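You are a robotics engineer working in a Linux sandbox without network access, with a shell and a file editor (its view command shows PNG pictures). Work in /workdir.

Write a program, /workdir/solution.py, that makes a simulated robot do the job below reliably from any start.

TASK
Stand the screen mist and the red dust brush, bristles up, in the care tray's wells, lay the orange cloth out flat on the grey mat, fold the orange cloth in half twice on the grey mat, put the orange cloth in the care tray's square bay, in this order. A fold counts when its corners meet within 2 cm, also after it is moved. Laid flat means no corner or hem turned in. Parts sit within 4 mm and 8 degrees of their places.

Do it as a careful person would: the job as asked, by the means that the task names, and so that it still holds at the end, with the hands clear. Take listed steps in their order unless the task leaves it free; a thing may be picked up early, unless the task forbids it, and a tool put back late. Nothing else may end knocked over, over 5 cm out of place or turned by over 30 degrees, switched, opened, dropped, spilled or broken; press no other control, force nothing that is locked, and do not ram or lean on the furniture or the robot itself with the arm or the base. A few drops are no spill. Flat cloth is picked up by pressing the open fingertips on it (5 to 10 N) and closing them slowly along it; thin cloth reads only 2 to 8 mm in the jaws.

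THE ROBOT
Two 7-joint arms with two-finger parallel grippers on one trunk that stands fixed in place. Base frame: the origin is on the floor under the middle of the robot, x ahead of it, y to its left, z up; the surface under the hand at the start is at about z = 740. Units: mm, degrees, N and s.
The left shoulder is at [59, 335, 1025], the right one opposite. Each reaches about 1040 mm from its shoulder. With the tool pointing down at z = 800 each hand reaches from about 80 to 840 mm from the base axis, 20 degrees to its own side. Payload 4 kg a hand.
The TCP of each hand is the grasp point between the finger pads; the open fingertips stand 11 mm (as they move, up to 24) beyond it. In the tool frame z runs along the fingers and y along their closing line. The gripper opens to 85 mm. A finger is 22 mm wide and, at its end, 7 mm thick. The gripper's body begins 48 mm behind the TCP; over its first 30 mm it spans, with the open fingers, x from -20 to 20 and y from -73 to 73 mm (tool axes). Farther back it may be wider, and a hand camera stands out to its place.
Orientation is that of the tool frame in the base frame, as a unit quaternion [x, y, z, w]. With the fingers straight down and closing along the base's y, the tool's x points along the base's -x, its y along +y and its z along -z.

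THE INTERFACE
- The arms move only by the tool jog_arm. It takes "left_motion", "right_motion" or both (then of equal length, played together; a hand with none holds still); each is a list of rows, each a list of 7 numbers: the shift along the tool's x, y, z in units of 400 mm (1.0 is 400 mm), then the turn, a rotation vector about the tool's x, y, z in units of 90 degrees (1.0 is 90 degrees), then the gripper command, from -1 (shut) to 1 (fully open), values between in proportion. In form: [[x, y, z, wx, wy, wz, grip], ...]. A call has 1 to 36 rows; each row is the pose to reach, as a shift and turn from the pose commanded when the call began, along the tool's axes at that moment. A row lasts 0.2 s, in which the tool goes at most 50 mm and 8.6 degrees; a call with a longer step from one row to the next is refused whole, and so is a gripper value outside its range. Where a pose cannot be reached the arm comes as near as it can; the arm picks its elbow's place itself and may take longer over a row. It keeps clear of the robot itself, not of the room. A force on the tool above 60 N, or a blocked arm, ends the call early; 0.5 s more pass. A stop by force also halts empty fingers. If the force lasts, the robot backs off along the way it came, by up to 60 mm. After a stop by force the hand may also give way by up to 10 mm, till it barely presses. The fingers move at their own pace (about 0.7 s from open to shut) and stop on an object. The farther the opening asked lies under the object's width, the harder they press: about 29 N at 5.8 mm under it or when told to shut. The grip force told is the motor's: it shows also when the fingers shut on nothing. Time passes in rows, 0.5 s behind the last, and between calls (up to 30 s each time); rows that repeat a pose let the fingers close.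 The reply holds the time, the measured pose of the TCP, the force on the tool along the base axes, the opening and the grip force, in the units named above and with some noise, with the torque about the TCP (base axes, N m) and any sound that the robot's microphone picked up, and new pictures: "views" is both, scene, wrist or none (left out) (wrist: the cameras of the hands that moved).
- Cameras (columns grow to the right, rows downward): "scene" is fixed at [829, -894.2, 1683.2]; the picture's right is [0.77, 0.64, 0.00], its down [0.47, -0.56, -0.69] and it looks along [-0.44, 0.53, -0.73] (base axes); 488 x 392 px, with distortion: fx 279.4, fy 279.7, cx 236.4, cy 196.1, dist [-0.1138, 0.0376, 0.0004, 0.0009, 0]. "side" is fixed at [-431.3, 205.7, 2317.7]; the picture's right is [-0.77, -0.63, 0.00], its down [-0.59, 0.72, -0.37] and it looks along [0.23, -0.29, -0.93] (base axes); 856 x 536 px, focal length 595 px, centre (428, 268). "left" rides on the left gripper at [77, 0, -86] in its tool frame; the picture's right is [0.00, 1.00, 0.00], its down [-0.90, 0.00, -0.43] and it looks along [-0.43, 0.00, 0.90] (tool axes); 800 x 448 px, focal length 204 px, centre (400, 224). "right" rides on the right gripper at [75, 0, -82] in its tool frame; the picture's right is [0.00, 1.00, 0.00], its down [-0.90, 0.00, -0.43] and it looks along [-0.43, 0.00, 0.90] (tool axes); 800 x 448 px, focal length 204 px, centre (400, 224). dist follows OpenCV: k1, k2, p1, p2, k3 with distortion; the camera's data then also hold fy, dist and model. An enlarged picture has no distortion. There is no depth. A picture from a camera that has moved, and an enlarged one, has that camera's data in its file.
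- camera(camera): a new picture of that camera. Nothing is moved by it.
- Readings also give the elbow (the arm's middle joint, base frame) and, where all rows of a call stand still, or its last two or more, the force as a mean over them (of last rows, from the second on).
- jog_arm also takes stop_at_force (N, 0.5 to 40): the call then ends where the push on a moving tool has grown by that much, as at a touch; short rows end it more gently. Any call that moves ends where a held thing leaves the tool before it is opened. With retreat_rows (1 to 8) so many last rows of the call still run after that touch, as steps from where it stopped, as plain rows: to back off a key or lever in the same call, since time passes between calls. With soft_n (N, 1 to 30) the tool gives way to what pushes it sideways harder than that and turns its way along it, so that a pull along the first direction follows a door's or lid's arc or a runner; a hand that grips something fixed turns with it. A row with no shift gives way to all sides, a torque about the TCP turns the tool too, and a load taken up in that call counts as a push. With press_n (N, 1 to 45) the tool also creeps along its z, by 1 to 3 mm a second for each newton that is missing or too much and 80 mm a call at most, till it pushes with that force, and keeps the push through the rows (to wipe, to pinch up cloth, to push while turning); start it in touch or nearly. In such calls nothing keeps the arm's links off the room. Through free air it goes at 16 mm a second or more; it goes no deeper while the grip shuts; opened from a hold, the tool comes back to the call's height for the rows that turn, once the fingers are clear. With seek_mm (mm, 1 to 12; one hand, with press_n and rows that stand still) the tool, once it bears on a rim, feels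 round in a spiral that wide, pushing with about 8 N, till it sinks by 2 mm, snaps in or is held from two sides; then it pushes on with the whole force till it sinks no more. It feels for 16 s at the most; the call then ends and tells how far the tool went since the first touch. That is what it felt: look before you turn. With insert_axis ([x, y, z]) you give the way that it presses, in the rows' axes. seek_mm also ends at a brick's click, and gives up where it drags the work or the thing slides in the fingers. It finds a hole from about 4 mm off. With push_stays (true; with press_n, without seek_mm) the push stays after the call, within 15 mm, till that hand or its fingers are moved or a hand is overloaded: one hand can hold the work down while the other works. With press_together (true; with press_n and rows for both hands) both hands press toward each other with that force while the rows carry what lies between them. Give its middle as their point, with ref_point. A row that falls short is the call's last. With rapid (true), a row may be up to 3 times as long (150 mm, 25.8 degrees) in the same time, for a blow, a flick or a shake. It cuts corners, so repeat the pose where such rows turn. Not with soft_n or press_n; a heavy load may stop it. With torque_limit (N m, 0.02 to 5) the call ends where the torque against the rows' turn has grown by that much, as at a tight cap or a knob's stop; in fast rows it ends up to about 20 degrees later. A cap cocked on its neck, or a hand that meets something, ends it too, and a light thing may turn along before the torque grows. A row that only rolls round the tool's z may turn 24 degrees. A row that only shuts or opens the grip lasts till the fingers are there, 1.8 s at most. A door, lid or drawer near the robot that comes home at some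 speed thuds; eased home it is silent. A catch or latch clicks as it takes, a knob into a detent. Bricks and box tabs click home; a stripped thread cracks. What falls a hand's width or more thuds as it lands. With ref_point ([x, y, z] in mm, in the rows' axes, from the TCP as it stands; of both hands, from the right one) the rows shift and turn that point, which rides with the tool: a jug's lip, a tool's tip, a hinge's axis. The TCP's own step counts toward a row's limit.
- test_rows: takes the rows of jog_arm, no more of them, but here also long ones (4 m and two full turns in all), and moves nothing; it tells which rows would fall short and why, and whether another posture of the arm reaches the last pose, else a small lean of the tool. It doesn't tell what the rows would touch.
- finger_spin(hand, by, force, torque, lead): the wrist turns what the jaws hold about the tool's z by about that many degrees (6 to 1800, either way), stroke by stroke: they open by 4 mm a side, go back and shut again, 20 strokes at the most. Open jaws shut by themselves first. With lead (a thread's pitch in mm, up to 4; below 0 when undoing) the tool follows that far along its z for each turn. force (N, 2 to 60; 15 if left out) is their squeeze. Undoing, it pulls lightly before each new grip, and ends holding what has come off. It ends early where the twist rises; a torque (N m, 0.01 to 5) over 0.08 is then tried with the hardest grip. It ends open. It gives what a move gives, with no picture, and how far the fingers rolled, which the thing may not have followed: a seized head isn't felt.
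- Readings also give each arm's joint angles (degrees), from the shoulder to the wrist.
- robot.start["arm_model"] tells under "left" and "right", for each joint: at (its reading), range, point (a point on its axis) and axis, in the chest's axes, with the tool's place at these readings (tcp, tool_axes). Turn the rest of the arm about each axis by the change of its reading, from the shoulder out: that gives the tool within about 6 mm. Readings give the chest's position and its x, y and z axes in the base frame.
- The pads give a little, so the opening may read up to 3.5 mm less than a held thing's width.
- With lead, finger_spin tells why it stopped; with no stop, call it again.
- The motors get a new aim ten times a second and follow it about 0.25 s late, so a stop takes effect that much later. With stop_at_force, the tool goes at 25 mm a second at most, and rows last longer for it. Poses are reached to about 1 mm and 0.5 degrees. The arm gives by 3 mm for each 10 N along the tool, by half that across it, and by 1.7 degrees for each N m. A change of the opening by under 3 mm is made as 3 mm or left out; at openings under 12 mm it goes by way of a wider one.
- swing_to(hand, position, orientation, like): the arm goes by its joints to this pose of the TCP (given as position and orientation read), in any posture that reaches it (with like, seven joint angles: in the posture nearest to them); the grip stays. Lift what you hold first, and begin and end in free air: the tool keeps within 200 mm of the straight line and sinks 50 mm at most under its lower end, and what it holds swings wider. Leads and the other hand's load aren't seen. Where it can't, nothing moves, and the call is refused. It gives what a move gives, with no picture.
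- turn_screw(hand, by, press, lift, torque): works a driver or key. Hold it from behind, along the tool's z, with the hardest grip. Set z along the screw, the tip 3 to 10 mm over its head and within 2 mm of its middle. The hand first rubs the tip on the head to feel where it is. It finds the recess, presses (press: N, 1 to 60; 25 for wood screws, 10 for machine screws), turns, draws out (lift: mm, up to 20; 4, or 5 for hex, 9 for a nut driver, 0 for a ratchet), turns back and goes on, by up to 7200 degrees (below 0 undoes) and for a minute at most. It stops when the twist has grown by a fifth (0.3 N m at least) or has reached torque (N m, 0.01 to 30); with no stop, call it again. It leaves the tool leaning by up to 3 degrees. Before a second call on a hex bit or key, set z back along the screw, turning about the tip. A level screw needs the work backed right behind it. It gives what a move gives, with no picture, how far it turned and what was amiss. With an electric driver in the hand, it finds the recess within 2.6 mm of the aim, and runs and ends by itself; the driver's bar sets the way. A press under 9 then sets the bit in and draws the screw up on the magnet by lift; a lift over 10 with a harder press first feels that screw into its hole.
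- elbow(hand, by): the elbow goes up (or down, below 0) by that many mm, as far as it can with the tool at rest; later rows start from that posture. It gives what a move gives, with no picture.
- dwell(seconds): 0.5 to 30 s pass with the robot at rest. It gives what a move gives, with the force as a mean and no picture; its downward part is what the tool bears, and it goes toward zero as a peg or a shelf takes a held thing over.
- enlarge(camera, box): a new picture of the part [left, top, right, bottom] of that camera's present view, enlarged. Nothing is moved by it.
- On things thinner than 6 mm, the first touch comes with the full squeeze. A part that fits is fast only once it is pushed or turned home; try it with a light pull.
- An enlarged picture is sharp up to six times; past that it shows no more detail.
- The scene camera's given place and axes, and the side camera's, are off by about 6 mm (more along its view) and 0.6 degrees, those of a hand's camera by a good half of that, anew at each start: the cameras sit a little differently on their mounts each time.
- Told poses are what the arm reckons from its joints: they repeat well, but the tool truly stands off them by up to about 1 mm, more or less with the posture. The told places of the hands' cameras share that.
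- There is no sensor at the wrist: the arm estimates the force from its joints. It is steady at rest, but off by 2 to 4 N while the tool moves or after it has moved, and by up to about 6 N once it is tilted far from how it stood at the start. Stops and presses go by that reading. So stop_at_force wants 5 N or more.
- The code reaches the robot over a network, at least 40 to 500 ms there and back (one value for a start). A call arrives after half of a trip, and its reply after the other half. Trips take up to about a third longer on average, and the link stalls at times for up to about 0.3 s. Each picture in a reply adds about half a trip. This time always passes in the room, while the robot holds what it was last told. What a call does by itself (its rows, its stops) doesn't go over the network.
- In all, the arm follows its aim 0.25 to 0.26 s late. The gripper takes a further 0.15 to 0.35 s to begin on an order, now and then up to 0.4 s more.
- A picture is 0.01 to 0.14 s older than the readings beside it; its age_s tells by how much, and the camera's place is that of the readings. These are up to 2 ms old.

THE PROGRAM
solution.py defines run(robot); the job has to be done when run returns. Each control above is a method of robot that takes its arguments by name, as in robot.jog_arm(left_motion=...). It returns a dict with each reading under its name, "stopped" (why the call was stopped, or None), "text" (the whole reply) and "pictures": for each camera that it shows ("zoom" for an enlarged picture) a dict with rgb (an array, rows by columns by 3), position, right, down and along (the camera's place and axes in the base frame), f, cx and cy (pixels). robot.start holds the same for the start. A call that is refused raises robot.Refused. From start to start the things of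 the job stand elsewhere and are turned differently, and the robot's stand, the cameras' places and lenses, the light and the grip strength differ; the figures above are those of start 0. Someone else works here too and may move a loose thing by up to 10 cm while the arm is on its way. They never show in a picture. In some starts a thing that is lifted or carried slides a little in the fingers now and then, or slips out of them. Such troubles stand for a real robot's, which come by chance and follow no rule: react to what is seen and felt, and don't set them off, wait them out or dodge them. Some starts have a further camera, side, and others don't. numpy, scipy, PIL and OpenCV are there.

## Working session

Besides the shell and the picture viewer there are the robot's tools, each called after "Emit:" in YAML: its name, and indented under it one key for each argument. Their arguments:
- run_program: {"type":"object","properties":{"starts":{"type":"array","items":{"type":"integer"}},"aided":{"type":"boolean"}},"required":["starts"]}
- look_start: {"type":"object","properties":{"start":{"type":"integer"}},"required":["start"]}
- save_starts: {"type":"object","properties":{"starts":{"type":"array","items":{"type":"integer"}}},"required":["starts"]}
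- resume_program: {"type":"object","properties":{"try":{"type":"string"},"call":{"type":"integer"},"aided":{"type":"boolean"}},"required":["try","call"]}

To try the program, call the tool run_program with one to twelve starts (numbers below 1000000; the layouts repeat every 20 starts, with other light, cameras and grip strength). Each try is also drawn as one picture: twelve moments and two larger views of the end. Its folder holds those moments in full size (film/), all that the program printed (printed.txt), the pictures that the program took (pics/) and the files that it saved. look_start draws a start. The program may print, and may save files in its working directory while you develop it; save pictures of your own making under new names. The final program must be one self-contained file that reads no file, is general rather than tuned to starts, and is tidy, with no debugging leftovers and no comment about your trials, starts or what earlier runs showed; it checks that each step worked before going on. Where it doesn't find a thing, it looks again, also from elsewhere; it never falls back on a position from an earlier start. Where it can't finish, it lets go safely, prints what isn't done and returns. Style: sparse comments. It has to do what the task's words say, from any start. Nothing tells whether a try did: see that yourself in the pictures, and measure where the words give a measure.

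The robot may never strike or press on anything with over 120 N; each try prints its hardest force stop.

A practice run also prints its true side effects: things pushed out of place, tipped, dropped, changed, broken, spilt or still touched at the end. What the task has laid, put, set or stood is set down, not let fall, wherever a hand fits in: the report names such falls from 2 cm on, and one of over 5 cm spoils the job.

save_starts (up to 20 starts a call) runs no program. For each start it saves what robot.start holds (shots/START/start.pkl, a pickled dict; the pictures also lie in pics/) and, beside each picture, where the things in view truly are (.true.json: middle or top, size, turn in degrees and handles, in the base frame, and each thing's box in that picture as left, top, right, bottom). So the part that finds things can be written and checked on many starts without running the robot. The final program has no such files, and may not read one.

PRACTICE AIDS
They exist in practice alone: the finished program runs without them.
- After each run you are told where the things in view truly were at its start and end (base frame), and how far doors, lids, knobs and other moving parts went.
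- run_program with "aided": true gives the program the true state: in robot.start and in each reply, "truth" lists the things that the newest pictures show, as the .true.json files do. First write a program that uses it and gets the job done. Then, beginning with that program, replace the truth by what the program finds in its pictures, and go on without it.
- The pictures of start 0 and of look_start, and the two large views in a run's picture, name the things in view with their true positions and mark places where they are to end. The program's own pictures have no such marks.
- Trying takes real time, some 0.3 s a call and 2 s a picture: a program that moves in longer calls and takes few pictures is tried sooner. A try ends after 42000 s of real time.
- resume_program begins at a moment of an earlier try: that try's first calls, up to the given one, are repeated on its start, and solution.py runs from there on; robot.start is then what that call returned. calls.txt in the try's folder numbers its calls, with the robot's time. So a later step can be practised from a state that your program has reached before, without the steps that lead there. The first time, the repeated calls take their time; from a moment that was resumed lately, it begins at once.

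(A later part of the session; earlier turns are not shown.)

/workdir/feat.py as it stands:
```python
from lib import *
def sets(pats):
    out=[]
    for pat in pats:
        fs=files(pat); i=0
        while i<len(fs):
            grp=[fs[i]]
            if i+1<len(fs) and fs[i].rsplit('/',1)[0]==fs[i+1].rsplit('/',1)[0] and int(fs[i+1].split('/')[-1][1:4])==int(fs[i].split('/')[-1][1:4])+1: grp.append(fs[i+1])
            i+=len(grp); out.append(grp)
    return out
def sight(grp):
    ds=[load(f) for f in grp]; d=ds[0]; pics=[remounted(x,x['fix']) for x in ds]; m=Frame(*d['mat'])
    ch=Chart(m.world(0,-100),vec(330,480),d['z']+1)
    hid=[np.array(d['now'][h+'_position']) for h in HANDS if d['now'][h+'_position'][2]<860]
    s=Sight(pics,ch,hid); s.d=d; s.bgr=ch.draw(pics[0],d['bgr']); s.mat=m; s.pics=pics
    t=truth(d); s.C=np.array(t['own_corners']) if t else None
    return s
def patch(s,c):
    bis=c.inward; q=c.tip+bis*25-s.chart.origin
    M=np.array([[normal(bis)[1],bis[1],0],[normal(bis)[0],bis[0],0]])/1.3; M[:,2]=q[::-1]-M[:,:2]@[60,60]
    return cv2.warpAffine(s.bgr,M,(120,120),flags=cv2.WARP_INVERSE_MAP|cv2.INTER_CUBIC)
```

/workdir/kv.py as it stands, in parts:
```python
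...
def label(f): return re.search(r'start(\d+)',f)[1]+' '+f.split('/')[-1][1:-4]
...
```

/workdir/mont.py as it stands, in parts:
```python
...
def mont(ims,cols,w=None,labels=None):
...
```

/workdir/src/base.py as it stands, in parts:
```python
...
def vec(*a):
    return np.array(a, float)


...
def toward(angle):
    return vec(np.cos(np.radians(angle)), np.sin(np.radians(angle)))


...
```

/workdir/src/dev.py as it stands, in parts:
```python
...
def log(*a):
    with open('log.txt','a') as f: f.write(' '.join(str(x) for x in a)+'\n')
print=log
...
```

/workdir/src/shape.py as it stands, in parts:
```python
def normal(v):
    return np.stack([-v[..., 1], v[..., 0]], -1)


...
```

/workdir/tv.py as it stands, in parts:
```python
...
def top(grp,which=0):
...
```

Emit:
run_program:
  starts: [0,1,3,4,5,6,8,11,12,14,16,19]
  aided: true

```text
start 0: the program ran to its end; ended at 369 s after 182 calls; force stops 0; side effects: none; picture: runs/012_start0/film.png
truly, at the start (base frame, mm): screen mist middle [516.0, 294.0, 785.0], turned -87.0 degrees; red dust brush middle [508.0, 224.0, 768.0], turned 44.0 degrees; orange cloth middle [555.0, -303.0, 762.0], its own corners [[553.0, -313.0, 741.0], [534.0, -404.0, 741.0], [555.0, -283.0, 808.0], [616.0, -231.0, 741.0]], 27% lying open; grey mat top [668.0, -45.0, 740.0], turned -90.0 degrees; care tray's square bay top [657.0, 265.0, 744.0], turned -90.0 degrees; care tray middle [688.0, 265.0, 755.0], turned -90.0 degrees; white charging lead middle [767.0, -410.0, 742.0]
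truly, at the end (base frame, mm): screen mist middle [516.0, 294.0, 785.0], turned -87.0 degrees; red dust brush middle [508.0, 224.0, 768.0], turned 44.0 degrees; orange cloth middle [670.0, -72.0, 755.0], its own corners [[763.0, -60.0, 741.0], [640.0, -163.0, 741.0], [619.0, -26.0, 741.0], [744.0, -96.0, 741.0]], 28% lying open; grey mat top [668.0, -45.0, 740.0], turned -90.0 degrees; care tray's square bay top [657.0, 265.0, 744.0], turned -90.0 degrees; care tray middle [688.0, 265.0, 755.0], turned -90.0 degrees; white charging lead middle [767.0, -410.0, 742.0]

start 1: the program ran to its end; ended at 289 s after 136 calls; force stops 0; side effects: none; picture: runs/012_start1/film.png
truly, at the start (base frame, mm): screen mist middle [346.0, 287.0, 785.0], turned -65.0 degrees; red dust brush middle [365.0, 223.0, 768.0], turned 102.0 degrees; orange cloth middle [401.0, -263.0, 764.0], its own corners [[405.0, -269.0, 740.0], [388.0, -363.0, 741.0], [408.0, -234.0, 778.0], [436.0, -170.0, 741.0]], 23% lying open; grey mat top [518.0, 5.0, 740.0], turned -90.0 degrees; care tray's square bay top [507.0, 315.0, 744.0], turned -90.0 degrees; white charging lead middle [617.0, -360.0, 742.0]; care tray middle [538.0, 315.0, 755.0], turned -90.0 degrees; small flat plug middle [716.0, -334.0, 744.0], turned -90.0 degrees; wide plug middle [717.0, -386.0, 744.0], turned -90.0 degrees; black charging lead middle [618.0, -484.0, 742.0]
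truly, at the end (base frame, mm): screen mist middle [346.0, 287.0, 785.0], turned -65.0 degrees; red dust brush middle [360.0, 225.0, 768.0], turned 104.0 degrees; orange cloth middle [644.0, 17.0, 745.0], its own corners [[707.0, 157.0, 741.0], [616.0, -20.0, 742.0], [505.0, -109.0, 741.0], [769.0, -67.0, 741.0]], 68% lying open; grey mat top [518.0, 5.0, 740.0], turned -90.0 degrees; care tray's square bay top [507.0, 321.0, 744.0], turned -88.0 degrees; care tray middle [538.0, 322.0, 755.0], turned -88.0 degrees; white charging lead middle [617.0, -360.0, 742.0]

start 3: the program ran to its end; ended at 354 s after 175 calls; force stops 0; side effects: none; picture: runs/012_start3/film.png
truly, at the start (base frame, mm): screen mist middle [472.0, 238.0, 785.0], turned -90.0 degrees; red dust brush middle [448.0, 188.0, 768.0], turned 5.0 degrees; orange cloth middle [508.0, -368.0, 767.0], its own corners [[520.0, -378.0, 741.0], [492.0, -467.0, 741.0], [503.0, -344.0, 788.0], [572.0, -273.0, 741.0]], 22% lying open; grey mat top [618.0, -95.0, 740.0], turned -90.0 degrees; care tray's square bay top [607.0, 215.0, 744.0], turned -90.0 degrees; care tray middle [638.0, 215.0, 755.0], turned -90.0 degrees; white charging lead middle [717.0, -460.0, 742.0]
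truly, at the end (base frame, mm): screen mist middle [472.0, 238.0, 785.0], turned -90.0 degrees; red dust brush middle [448.0, 188.0, 768.0], turned 5.0 degrees; orange cloth middle [703.0, -87.0, 747.0], its own corners [[540.0, 23.0, 741.0], [659.0, -113.0, 741.0], [733.0, -201.0, 755.0], [730.0, 18.0, 743.0]], 56% lying open; grey mat top [618.0, -95.0, 740.0], turned -90.0 degrees; care tray's square bay top [607.0, 217.0, 744.0], turned -89.0 degrees; care tray middle [638.0, 218.0, 755.0], turned -89.0 degrees; white charging lead middle [717.0, -460.0, 742.0]

start 4: the program ran to its end; ended at 290 s after 124 calls; force stops 0; side effects: none; picture: runs/012_start4/film.png
truly, at the start (base frame, mm): screen mist middle [401.0, 405.0, 785.0], turned -83.0 degrees; red dust brush middle [393.0, 336.0, 768.0], turned 152.0 degrees; orange cloth middle [470.0, -209.0, 763.0], its own corners [[468.0, -224.0, 742.0], [460.0, -310.0, 741.0], [470.0, -178.0, 783.0], [483.0, -108.0, 741.0]], 22% lying open; grey mat top [568.0, 55.0, 740.0], turned -90.0 degrees; care tray's square bay top [557.0, 365.0, 744.0], turned -90.0 degrees; care tray middle [588.0, 365.0, 755.0], turned -90.0 degrees; white charging lead middle [667.0, -310.0, 742.0]
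truly, at the end (base frame, mm): screen mist middle [401.0, 405.0, 785.0], turned -83.0 degrees; red dust brush middle [393.0, 336.0, 768.0], turned 152.0 degrees; orange cloth middle [631.0, 54.0, 749.0], its own corners [[550.0, 182.0, 741.0], [483.0, -46.0, 741.0], [724.0, -22.0, 760.0], [701.0, 151.0, 743.0]], 58% lying open; grey mat top [568.0, 55.0, 740.0], turned -90.0 degrees; care tray's square bay top [557.0, 365.0, 744.0], turned -90.0 degrees; care tray middle [588.0, 365.0, 755.0], turned -90.0 degrees; white charging lead middle [667.0, -310.0, 742.0]

start 5: the program ran to its end; ended at 296 s after 144 calls; force stops 0; side effects: none; picture: runs/012_start5/film.png
truly, at the start (base frame, mm): screen mist middle [437.0, 275.0, 785.0], turned -89.0 degrees; red dust brush middle [459.0, 194.0, 768.0], turned -158.0 degrees; orange cloth middle [517.0, -360.0, 763.0], its own corners [[518.0, -371.0, 740.0], [524.0, -463.0, 741.0], [520.0, -332.0, 779.0], [542.0, -256.0, 741.0]], 23% lying open; grey mat top [618.0, -45.0, 740.0], turned -90.0 degrees; care tray's square bay top [607.0, 265.0, 744.0], turned -90.0 degrees; care tray middle [638.0, 265.0, 755.0], turned -90.0 degrees; white charging lead middle [717.0, -410.0, 742.0]; small flat plug middle [816.0, -384.0, 744.0], turned -90.0 degrees
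truly, at the end (base frame, mm): screen mist middle [437.0, 275.0, 785.0], turned -89.0 degrees; red dust brush middle [459.0, 194.0, 768.0], turned -158.0 degrees; orange cloth middle [654.0, -53.0, 746.0], its own corners [[504.0, 77.0, 745.0], [562.0, -89.0, 741.0], [745.0, -140.0, 753.0], [735.0, 32.0, 746.0]], 72% lying open; grey mat top [618.0, -45.0, 740.0], turned -90.0 degrees; care tray's square bay top [607.0, 265.0, 744.0], turned -90.0 degrees; care tray middle [638.0, 265.0, 755.0], turned -90.0 degrees; white charging lead middle [717.0, -410.0, 742.0]

start 6: the program ran to its end; ended at 309 s after 145 calls; force stops 0; side effects: none; picture: runs/012_start6/film.png
truly, at the start (base frame, mm): screen mist middle [343.0, 343.0, 785.0], turned -81.0 degrees; red dust brush middle [344.0, 250.0, 768.0], turned -147.0 degrees; orange cloth middle [411.0, -296.0, 762.0], its own corners [[423.0, -301.0, 741.0], [411.0, -393.0, 741.0], [399.0, -279.0, 807.0], [459.0, -199.0, 741.0]], 24% lying open; grey mat top [518.0, 5.0, 740.0], turned -90.0 degrees; care tray's square bay top [507.0, 315.0, 744.0], turned -90.0 degrees; care tray middle [538.0, 315.0, 755.0], turned -90.0 degrees; white charging lead middle [617.0, -360.0, 742.0]
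truly, at the end (base frame, mm): screen mist middle [343.0, 343.0, 785.0], turned -81.0 degrees; red dust brush middle [344.0, 250.0, 768.0], turned -147.0 degrees; orange cloth middle [598.0, 47.0, 748.0], its own corners [[636.0, -62.0, 741.0], [577.0, 23.0, 741.0], [443.0, 152.0, 741.0], [634.0, 133.0, 747.0]], 52% lying open; grey mat top [518.0, 5.0, 740.0], turned -90.0 degrees; care tray's square bay top [507.0, 315.0, 744.0], turned -90.0 degrees; care tray middle [538.0, 315.0, 755.0], turned -90.0 degrees; white charging lead middle [617.0, -360.0, 742.0]

start 8: the program ran to its end; ended at 297 s after 143 calls; force stops 0; side effects: none; picture: runs/012_start8/film.png
truly, at the start (base frame, mm): screen mist middle [463.0, 374.0, 785.0], turned 45.0 degrees; red dust brush middle [436.0, 273.0, 768.0], turned -87.0 degrees; orange cloth middle [511.0, -223.0, 764.0], its own corners [[523.0, -224.0, 741.0], [524.0, -322.0, 741.0], [491.0, -205.0, 803.0], [552.0, -113.0, 745.0]], 24% lying open; grey mat top [618.0, 55.0, 740.0], turned -90.0 degrees; care tray's square bay top [607.0, 365.0, 744.0], turned -90.0 degrees; care tray middle [638.0, 365.0, 755.0], turned -90.0 degrees
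truly, at the end (base frame, mm): screen mist middle [463.0, 374.0, 785.0], turned 45.0 degrees; red dust brush middle [436.0, 273.0, 768.0], turned -87.0 degrees; orange cloth middle [700.0, 114.0, 745.0], its own corners [[717.0, -48.0, 746.0], [765.0, 157.0, 748.0], [528.0, 235.0, 741.0], [740.0, 150.0, 748.0]], 46% lying open; grey mat top [618.0, 55.0, 740.0], turned -90.0 degrees; care tray's square bay top [607.0, 365.0, 744.0], turned -90.0 degrees; care tray middle [638.0, 365.0, 755.0], turned -90.0 degrees; white charging lead middle [717.0, -310.0, 742.0]

start 11: the program ran to its end; ended at 303 s after 135 calls; force stops 0; side effects: none; picture: runs/012_start11/film.png
truly, at the start (base frame, mm): screen mist middle [463.0, 385.0, 785.0], turned -91.0 degrees; red dust brush middle [453.0, 301.0, 768.0], turned -123.0 degrees; orange cloth middle [516.0, -228.0, 765.0], its own corners [[563.0, -239.0, 741.0], [578.0, -310.0, 742.0], [523.0, -186.0, 792.0], [517.0, -140.0, 748.0]], 25% lying open; grey mat top [618.0, 55.0, 740.0], turned -90.0 degrees; care tray's square bay top [607.0, 365.0, 744.0], turned -90.0 degrees; care tray middle [638.0, 365.0, 755.0], turned -90.0 degrees
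truly, at the end (base frame, mm): screen mist middle [463.0, 385.0, 785.0], turned -91.0 degrees; red dust brush middle [453.0, 301.0, 768.0], turned -123.0 degrees; orange cloth middle [674.0, 36.0, 743.0], its own corners [[813.0, 178.0, 746.0], [797.0, -97.0, 741.0], [530.0, -116.0, 742.0], [552.0, 155.0, 747.0]], 81% lying open; grey mat top [618.0, 55.0, 740.0], turned -90.0 degrees; care tray's square bay top [607.0, 365.0, 744.0], turned -90.0 degrees; care tray middle [638.0, 365.0, 755.0], turned -90.0 degrees; white charging lead middle [717.0, -310.0, 742.0]

start 12: the program ran to its end; ended at 360 s after 166 calls; force stops 0; side effects: none; picture: runs/012_start12/film.png
truly, at the start (base frame, mm): screen mist middle [416.0, 326.0, 785.0], turned -89.0 degrees; red dust brush middle [416.0, 279.0, 768.0], turned -179.0 degrees; orange cloth middle [482.0, -245.0, 763.0], its own corners [[487.0, -262.0, 741.0], [497.0, -355.0, 741.0], [460.0, -214.0, 783.0], [496.0, -135.0, 741.0]], 23% lying open; grey mat top [568.0, 5.0, 740.0], turned -90.0 degrees; care tray's square bay top [557.0, 315.0, 744.0], turned -90.0 degrees; care tray middle [588.0, 315.0, 755.0], turned -90.0 degrees; white charging lead middle [667.0, -360.0, 742.0]
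truly, at the end (base frame, mm): screen mist middle [416.0, 326.0, 785.0], turned -89.0 degrees; red dust brush middle [416.0, 279.0, 768.0], turned -179.0 degrees; orange cloth middle [444.0, 126.0, 755.0], its own corners [[466.0, 64.0, 747.0], [436.0, 155.0, 773.0], [461.0, 176.0, 741.0], [432.0, 78.0, 741.0]], 21% lying open; grey mat top [568.0, 5.0, 740.0], turned -90.0 degrees; care tray's square bay top [557.0, 315.0, 744.0], turned -90.0 degrees; care tray middle [588.0, 315.0, 755.0], turned -90.0 degrees; white charging lead middle [667.0, -360.0, 742.0]

start 14: the program ran to its end; ended at 332 s after 171 calls; force stops 0; side effects: none; picture: runs/012_start14/film.png
truly, at the start (base frame, mm): screen mist middle [552.0, 348.0, 785.0], turned 26.0 degrees; red dust brush middle [557.0, 263.0, 768.0], turned 119.0 degrees; orange cloth middle [627.0, -288.0, 766.0], its own corners [[624.0, -288.0, 741.0], [608.0, -381.0, 741.0], [676.0, -292.0, 782.0], [683.0, -174.0, 741.0]], 22% lying open; grey mat top [718.0, 5.0, 740.0], turned -90.0 degrees; care tray's square bay top [707.0, 315.0, 744.0], turned -90.0 degrees; care tray middle [738.0, 315.0, 755.0], turned -90.0 degrees
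truly, at the end (base frame, mm): screen mist middle [552.0, 348.0, 785.0], turned 26.0 degrees; red dust brush middle [557.0, 263.0, 768.0], turned 118.0 degrees; orange cloth middle [601.0, 156.0, 756.0], its own corners [[591.0, 109.0, 741.0], [522.0, 147.0, 741.0], [609.0, 162.0, 767.0], [569.0, 221.0, 771.0]], 18% lying open; grey mat top [718.0, 5.0, 740.0], turned -90.0 degrees; care tray's square bay top [707.0, 315.0, 744.0], turned -90.0 degrees; care tray middle [738.0, 315.0, 755.0], turned -90.0 degrees; white charging lead middle [817.0, -360.0, 742.0]

start 16: the program ran to its end; ended at 343 s after 163 calls; force stops 0; side effects: none; picture: runs/012_start16/film.png
truly, at the start (base frame, mm): screen mist middle [402.0, 301.0, 785.0], turned -150.0 degrees; red dust brush middle [409.0, 234.0, 768.0], turned 106.0 degrees; orange cloth middle [466.0, -328.0, 764.0], its own corners [[470.0, -333.0, 741.0], [511.0, -422.0, 741.0], [490.0, -287.0, 792.0], [457.0, -211.0, 741.0]], 23% lying open; grey mat top [568.0, -45.0, 740.0], turned -90.0 degrees; care tray's square bay top [557.0, 265.0, 744.0], turned -90.0 degrees; care tray middle [588.0, 265.0, 755.0], turned -90.0 degrees; white charging lead middle [667.0, -410.0, 742.0]; small flat plug middle [766.0, -384.0, 744.0], turned -90.0 degrees; wide plug middle [767.0, -436.0, 744.0], turned -90.0 degrees; black charging lead middle [667.0, -534.0, 742.0]; round pin plug middle [770.0, -508.0, 744.0], turned -90.0 degrees; silver phone middle [901.0, -405.0, 772.0], turned -90.0 degrees
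truly, at the end (base frame, mm): screen mist middle [402.0, 301.0, 785.0], turned -150.0 degrees; red dust brush middle [409.0, 234.0, 768.0], turned 106.0 degrees; orange cloth middle [606.0, -70.0, 752.0], its own corners [[614.0, 63.0, 741.0], [501.0, -10.0, 741.0], [493.0, -124.0, 741.0], [682.0, -56.0, 741.0]], 39% lying open; grey mat top [568.0, -45.0, 740.0], turned -90.0 degrees; care tray's square bay top [557.0, 265.0, 744.0], turned -90.0 degrees; care tray middle [588.0, 265.0, 755.0], turned -90.0 degrees; white charging lead middle [667.0, -410.0, 742.0]

start 19: the program ran to its end; ended at 308 s after 132 calls; force stops 0; side effects: none; picture: runs/012_start19/film.png
truly, at the start (base frame, mm): screen mist middle [419.0, 437.0, 785.0], turned -11.0 degrees; red dust brush middle [418.0, 357.0, 768.0], turned -87.0 degrees; orange cloth middle [439.0, -175.0, 767.0], its own corners [[459.0, -199.0, 741.0], [444.0, -273.0, 741.0], [441.0, -148.0, 787.0], [489.0, -86.0, 741.0]], 22% lying open; grey mat top [568.0, 105.0, 740.0], turned -90.0 degrees; care tray's square bay top [557.0, 415.0, 744.0], turned -90.0 degrees; care tray middle [588.0, 415.0, 755.0], turned -90.0 degrees
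truly, at the end (base frame, mm): screen mist middle [419.0, 437.0, 785.0], turned -11.0 degrees; red dust brush middle [419.0, 358.0, 768.0], turned -87.0 degrees; orange cloth middle [587.0, 91.0, 750.0], its own corners [[501.0, 217.0, 741.0], [659.0, 184.0, 762.0], [629.0, 34.0, 743.0], [553.0, 31.0, 764.0]], 45% lying open; grey mat top [568.0, 105.0, 740.0], turned -90.0 degrees; care tray's square bay top [557.0, 415.0, 744.0], turned -90.0 degrees; care tray middle [588.0, 415.0, 755.0], turned -90.0 degrees; white charging lead middle [667.0, -260.0, 742.0]
```

```bash
cd /workdir && python3 story.py 012
```

```text
0: VAR 0 5 4 15 OPEN 25/27 r46+@23 TRAIL l52+@32 <352> LAY_AWAY [open_up T] OPEN 65/63 l58/r58+@49 <198> LAY_AWAY [turn_out T] OPEN 64/62 l58/r58+@62 <208> LAY_AWAY [turn_out T] OPEN 64/63 l58/r58+@75 <275> [lay_flat T] OPEN 93/91 SMOOTH OPEN 91/89 l58/r58+@101 <262> LAY_AWAY [turn_out T] OPEN 88/85 SMOOTH OPEN 96/94 FLAT [694, -126] 3 [149, 147] l46/r46-@129 l52/r52+@137 FOLD1 [634, -35] 0 [74, 151] l46+@156 FOLD2 [648, -50] -26 [79, 106] l46+@172
1: VAR 1 7 4 15 OPEN 22/23 r46+@23 TRAIL l52+@32 <283> LAY_AWAY [open_up T] OPEN 61/60 l58/r58+@45 <285> [lay_flat T] OPEN 85/84 SMOOTH OPEN 92/89 SMOOTH OPEN 53/55 l58/r58+@82 <223> LAY_AWAY [turn_out T] OPEN 74/73 SMOOTH OPEN 67/67 l58/r58+@106 <236> LAY_AWAY [turn_out T] OPEN 84/82 SMOOTH OPEN 88/85 SMOOTH OPEN 57/68 GIVEUP cap
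3: VAR 2 5 7 15 OPEN 20/22 r46+@23 TRAIL l52+@32 <332> LAY_AWAY [open_up T] OPEN 61/60 l58/r58+@45 <275> LAY_AWAY [turn_out T] OPEN 82/81 SMOOTH OPEN 73/73 l58/r58-@67 [turn_out F] OPEN 74/73 l66/r66-@73 [turn_out F] OPEN 73/73 l74/r74+@81 <203> LAY_AWAY [turn_out T] OPEN 67/66 l58/r58+@94 RECOVER OPEN 58/57 l58/r58+@106 <206> LAY_AWAY [turn_out T] OPEN 53/54 l58/r58+@119 <206> LAY_AWAY [turn_out T] OPEN 55/56 l58/r58+@132 <186> LAY_AWAY [turn_out T] OPEN 39/39 r46+@146 TRAIL l52+@155 <391> LAY_AWAY l52+@167 <242> LAY_AWAY [open_up T] OPEN 56/56 GIVEUP cap
4: VAR 3 7 7 15 OPEN 20/22 r58+@23 TRAIL l52+@32 <259> LAY_AWAY l52+@44 <234> LAY_AWAY [open_up T] OPEN 50/50 l58/r58+@57 <272> [lay_flat T] OPEN 80/82 SMOOTH OPEN 90/90 SMOOTH OPEN 25/35 r46+@95 TRAIL l52+@104 <355> LAY_AWAY l52+@116 <193> LAY_AWAY [open_up T] OPEN 57/57 GIVEUP cap
5: VAR 4 5 4 -12 OPEN 21/23 r46+@23 TRAIL l52-@36 l62-@47 l72+@54 <211> LAY_AWAY [open_up T] OPEN 82/81 SMOOTH OPEN 79/79 l58/r58+@78 <194> LAY_AWAY [turn_out T] OPEN 72/72 SMOOTH OPEN 53/56 l58/r58+@102 RECOVER OPEN 38/40 r46+@115 TRAIL l52+@124 <287> LAY_AWAY l52+@136 <193> LAY_AWAY [open_up T] OPEN 71/72 GIVEUP cap
6: VAR 5 7 4 -12 OPEN 23/24 r46+@23 TRAIL l52+@32 <368> LAY_AWAY l52+@44 <222> LAY_AWAY [open_up T] OPEN 89/88 SMOOTH OPEN 75/82 l58/r58+@68 <284> [lay_flat T] OPEN 93/93 SMOOTH OPEN 24/30 r46+@93 TRAIL l52+@102 <208> LAY_AWAY [open_up T] OPEN 23/26 r46+@116 TRAIL l52+@125 <354> LAY_AWAY l52+@137 <188> LAY_AWAY [open_up T] OPEN 51/52 GIVEUP cap
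8: VAR 6 5 7 -12 OPEN 23/24 r46+@23 TRAIL l52+@32 <294> LAY_AWAY l52+@44 <204> LAY_AWAY [open_up T] OPEN 84/82 SMOOTH OPEN 85/84 l58/r58+@68 <201> LAY_AWAY [turn_out T] OPEN 90/88 SMOOTH OPEN 27/32 r46+@91 TRAIL l52+@100 <248> LAY_AWAY [open_up T] OPEN 28/30 r46+@114 TRAIL l52+@123 <359> LAY_AWAY l52+@135 <238> LAY_AWAY [open_up T] OPEN 43/46 GIVEUP cap
11: VAR 7 7 7 -12 OPEN 24/25 r46+@23 TRAIL l52+@32 <330> LAY_AWAY l52+@44 <220> LAY_AWAY [open_up T] OPEN 76/76 SMOOTH OPEN 81/81 SMOOTH OPEN 86/86 SMOOTH OPEN 84/86 l58/r58+@90 <283> [lay_flat T] OPEN 90/90 SMOOTH OPEN 75/75 l58/r58+@116 <236> LAY_AWAY [turn_out T] OPEN 94/92 SMOOTH OPEN 83/81 GIVEUP cap
12: VAR 8 5 4 15 OPEN 20/23 r46+@23 TRAIL l52-@36 l62+@43 <274> LAY_AWAY [open_up T] OPEN 58/57 l58/r58+@56 <303> LAY_AWAY [turn_out T] OPEN 54/54 l58/r58+@69 <246> LAY_AWAY [turn_out T] OPEN 51/50 l58/r58+@82 <230> LAY_AWAY [turn_out T] OPEN 48/48 l58/r58+@95 <199> LAY_AWAY [turn_out T] OPEN 51/50 l58/r58+@108 <193> LAY_AWAY [turn_out T] OPEN 46/48 l58/r58+@121 <280> LAY_AWAY [turn_out T] OPEN 33/33 r46+@135 TRAIL l52+@144 <331> LAY_AWAY l52+@156 RECOVER OPEN 18/21 GIVEUP cap
14: VAR 9 7 4 15 OPEN 20/22 r58+@23 TRAIL l52+@32 <309> LAY_AWAY l52+@44 <195> LAY_AWAY [open_up T] OPEN 38/40 r46+@58 TRAIL l52-@71 l62-@82 l72+@89 RECOVER OPEN 22/24 r46+@105 TRAIL l52-@118 l62-@123 l72-@128 [open_up T] OPEN 25/27 r46-@143 [open_up F] OPEN 25/27 r54+@152 TRAIL l52+@161 RECOVER OPEN 15/18 GIVEUP cap
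16: VAR 10 5 7 15 OPEN 22/23 r46+@23 TRAIL l52+@32 <336> LAY_AWAY [open_up T] OPEN 48/49 l58/r58+@45 <248> LAY_AWAY [turn_out T] OPEN 51/51 l58/r58+@58 <180> LAY_AWAY [turn_out T] OPEN 57/57 l58/r58+@71 <214> LAY_AWAY [turn_out T] OPEN 60/60 l58/r58+@84 !87(the arm can't take tha) RECOVER OPEN 45/46 l58/r58+@96 <221> LAY_AWAY [turn_out T] OPEN 59/60 l58/r58+@109 <198> LAY_AWAY [turn_out T] OPEN 61/62 l58/r58+@122 RECOVER OPEN 35/37 r46+@135 TRAIL l52+@144 <217> LAY_AWAY l52+@156 !159(the arm can't take tha) RECOVER OPEN 36/39 GIVEUP cap
19: VAR 11 7 7 15 OPEN 21/22 r46-@27 [open_up F] OPEN 22/23 r54+@36 TRAIL l52+@45 <281> LAY_AWAY [open_up T] OPEN 66/66 l58/r58+@62 <198> LAY_AWAY [turn_out T] OPEN 57/57 l58/r58+@75 RECOVER OPEN 19/21 r46+@91 TRAIL l52+@100 <272> LAY_AWAY l52+@112 <221> LAY_AWAY [open_up T] OPEN 47/48 l58/r58+@125 RECOVER OPEN 44/45 GIVEUP cap
```

```bash
cd /workdir && cat > tmp/v3.py <<'E'
import sys,re; sys.path.insert(0,'/workdir')
from tv import *
run=sys.argv[1]; key=sys.argv[2]
ims=[];lab=[]
for d in sorted(glob.glob(f'/workdir/runs/{run}_start*'),key=lambda f:int(f.split('start')[1])):
    k=d.split('start')[1]; ns=[];n=0
    for l in open(d+'/log.txt'):
        m=re.match(r'#(\d+)',l)
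        if m: n=int(m[1])
        if l.startswith('>> '+key): ns.append(n)
    gs=sets([f'{run}_start{k}/k*look*']); num=[int(g[0].split('/')[-1][1:4]) for g in gs]
    for n in ns:
        j=next((i for i,x in enumerate(num) if x>n),None)
        if j is None: continue
        for g in gs[j-1:j+1]:
            im,s=top(g); ims.append(im[20:,:-110]); lab.append(label(g[0]).split('_')[0])
cv2.imwrite('/workdir/tmp/a.png',mont(ims,8,240,lab)); print(len(ims))
E
python3 tmp/v3.py 012 smooth; sed -n '/#76 /,/#86 /p' runs/012_start6/log.txt | cut -c1-300
```

```text
42
#76 169.7s/1357 jog_ look<spread | l [427,144,1060] [0,8,0] w85.1 F[-1,-1,0] | r [427,-184,1060] [0,8,0] w85.1 F[0,-1,-4] C[[676,152,743],[402,150,741],[400,-139,741],[677,-131,741]] 0.93
#77 Nones/1359 enla look<spread C[[676,152,743],[402,150,741],[400,-139,741],[677,-131,741]] 0.93
#78 Nones/1360 enla look<spread C[[676,152,743],[402,150,741],[400,-139,741],[677,-131,741]] 0.93
OPEN 93/93 
#79 172.5s/1371 jog_ slide<smooth | l [460,90,793] [0,0,0] w0.0 F[0,0,1] | r [621,-73,794] [0,0,0] w0.0 F[-1,-2,1] C[[676,152,743],[402,150,741],[400,-139,741],[677,-131,741]] 0.93
#80 173.5s/1375 jog_ slide<smooth | l [460,90,768] [0,0,0] w0.0 F[0,0,1] | r [619,-72,769] [0,0,0] w0.0 F[0,0,0] C[[676,152,743],[402,150,741],[400,-139,741],[677,-131,741]] 0.93
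#81 177.3s/1422 jog_ slide<smooth | l [417,137,766] [0,2,-1] w0.0 F[17,-18,-1] T-0.25 r-1.5 | r [661,-108,766] [1,-1,2] w0.0 F[-21,16,6] T0.41 r1.7 C[[633,114,744],[399,170,741],[429,-98,741],[688,-141,741]] 0.7
#82 178.5s/1436 jog_ slide<smooth | l [415,138,824] [0,2,-1] w0.0 F[14,-13,-1] | r [663,-111,821] [1,-1,1] w0.0 F[-14,14,-2] C[[617,99,741],[382,161,755],[439,-81,741],[686,-114,753]] 0.52
#83 180.5s/1454 jog_ slide<smooth | l [610,99,783] [0,-2,1] w0.0 F[0,-1,-1] | r [469,-94,791] [-1,1,-1] w0.0 F[-1,0,-2] C[[715,20,744],[681,-177,754],[489,-146,741],[694,-124,743]] 0.3
#84 181.7s/1458 jog_ slide<smooth | l [609,100,843] [0,-2,1] w0.0 F[0,1,0] | r [469,-93,851] [-1,1,-1] w0.0 F[-1,0,0] C[[715,20,744],[681,-177,754],[489,-146,741],[694,-124,743]] 0.3
>> smooth None
#85 183.9s/1463 jog_ look<spread | l [428,144,1060] [0,8,0] w84.8 F[-1,-1,0] | r [427,-186,1060] [0,8,0] w84.8 F[1,-2,-3] C[[715,20,744],[681,-177,754],[489,-146,741],[694,-124,743]] 0.3
#86 Nones/1465 enla look<spread C[[715,20,744],[681,-177,754],[489,-146,741],[694,-124,743]] 0.3
```

View /workdir/tmp/a.png

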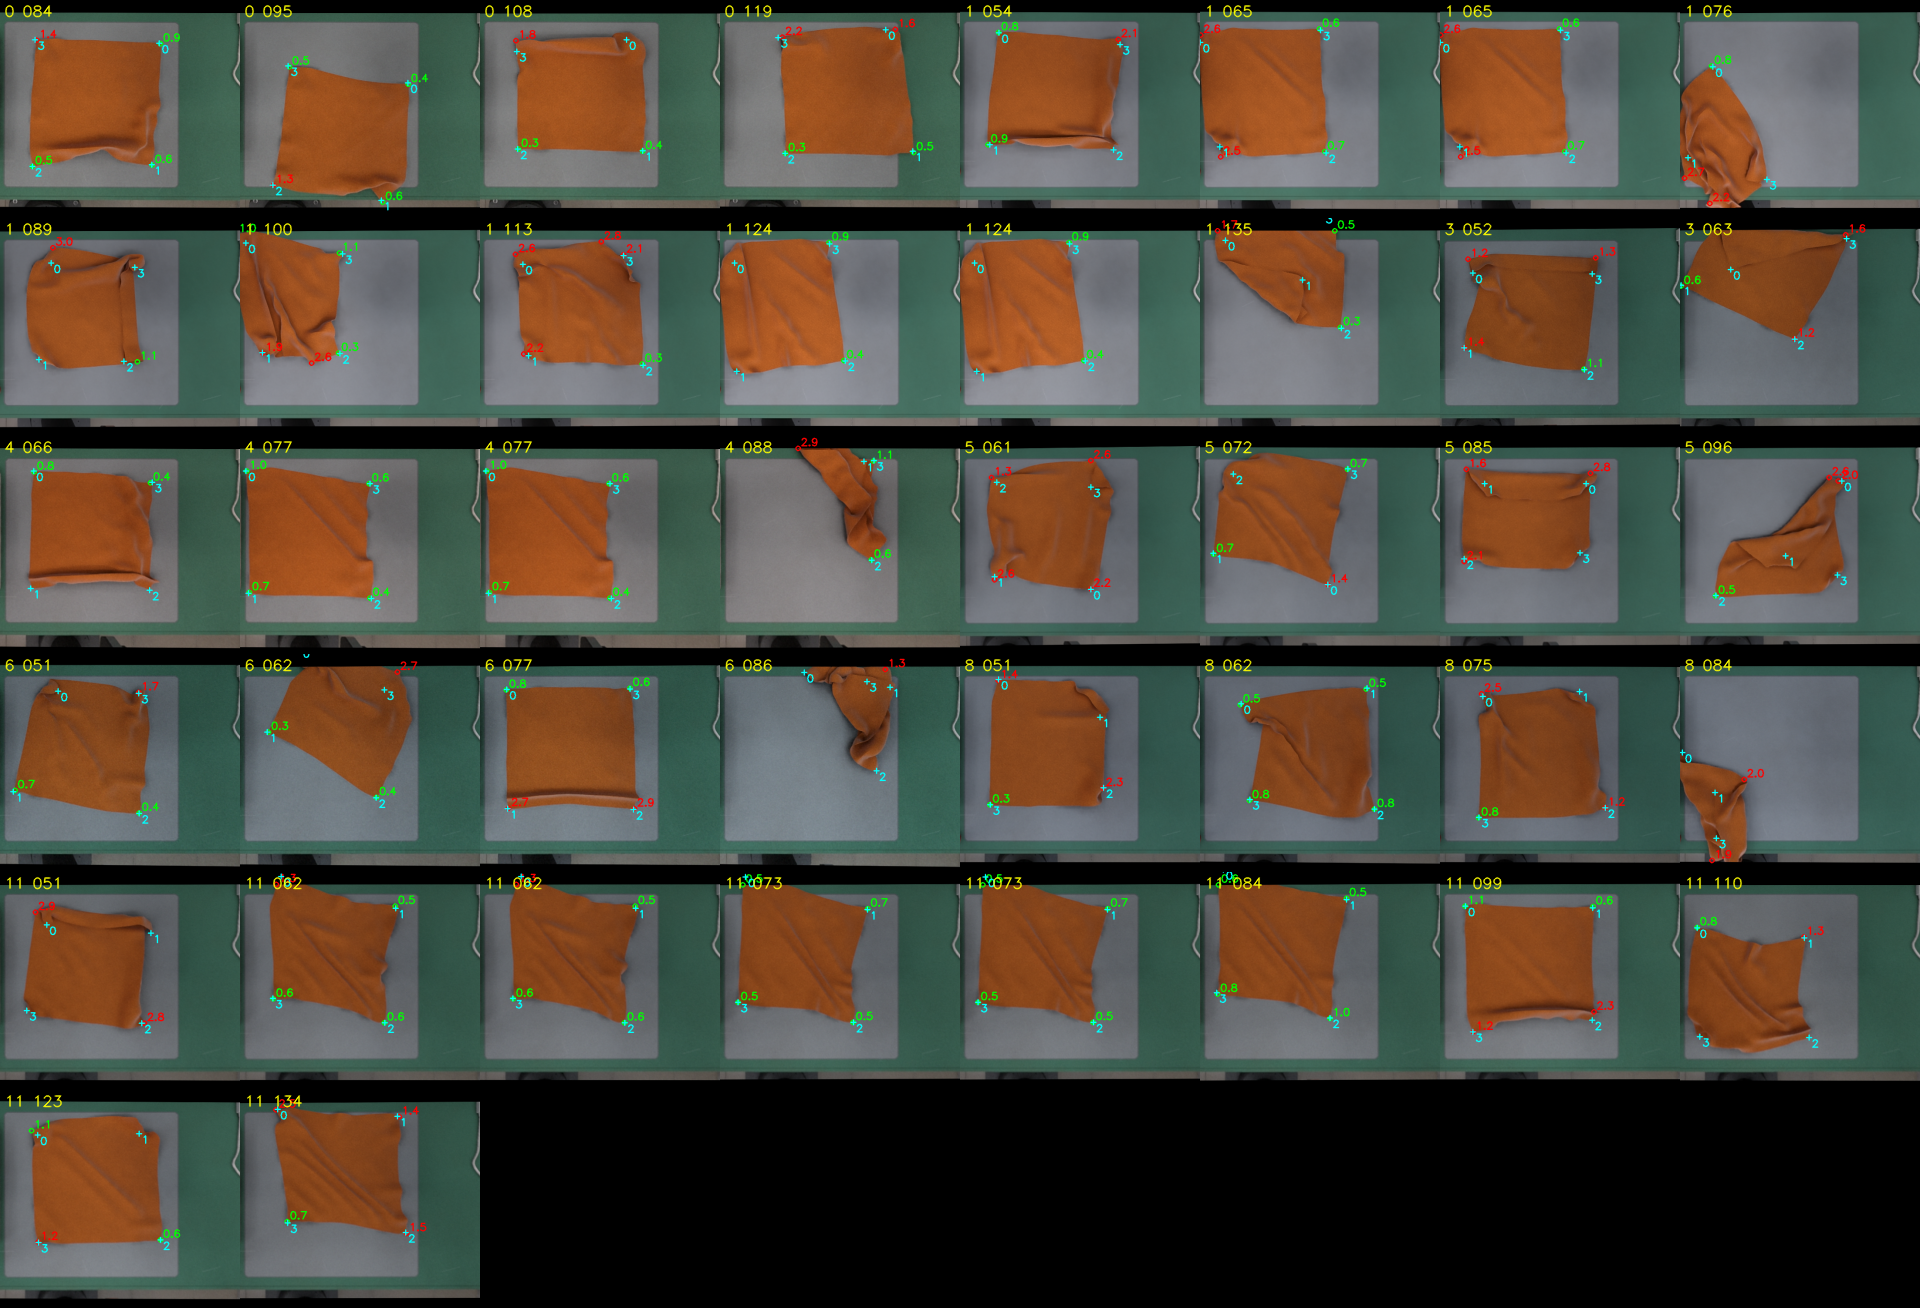

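```bash
cd /workdir && cat > tmp/v4.py <<'E'
import sys,re; sys.path.insert(0,'/workdir')
from tv import *
run=sys.argv[1]; cols=int(sys.argv[2]); W=int(sys.argv[3])
ims=[];lab=[]
for spec in sys.argv[4:]:
    k,*rng=spec.split(':'); lo,hi=(map(int,rng) if rng else (0,9999))
    d=f'/workdir/runs/{run}_start{k}'; P={};n=0
    for l in open(d+'/log.txt'):
        m=re.match(r'#(\d+)',l)
        if m and ('enla' in l): n=int(m[1])
        m=re.match(r'\s+PINCH (\w+) start \[(-?\d+), (-?\d+)\] out (-?\d+) span ([\d.]+)',l)
        if m: P.setdefault(n,[]).append([float(x) for x in m.groups()[1:]])
    for g in sets([f'{run}_start{k}/k*look*']):
        n=int(g[-1].split('/')[-1][1:4])
        if not lo<=n<=hi: continue
        im,s=top(g); im=im.copy(); ch=s.chart; H,Wd=ch.shape
        def px(p): q=np.array(p[:2])-ch.origin; return (int(Wd-1-q[1]-170),int(H-1-q[0]-70))
        for x,y,o,sp in P.get(n,[]):
            w=toward(o)
            for sg in(1,-1):
                c=vec(x,y)+sg*w*(sp/2+3.5); cv2.line(im,px(c+normal(w)*11),px(c-normal(w)*11),(255,255,255) if sg>0 else (255,0,255),5)
        ims.append(im[20:,:-60]); lab.append(label(g[0]).split('_')[0]+' %d'%(100*s.open))
cv2.imwrite('/workdir/tmp/a.png',mont(ims,cols,W,lab)); print(len(ims))
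E
python3 tmp/v4.py 012 7 280 12:0:140 16:0:120 3:0:130 19:0:80
```

```text
37
```

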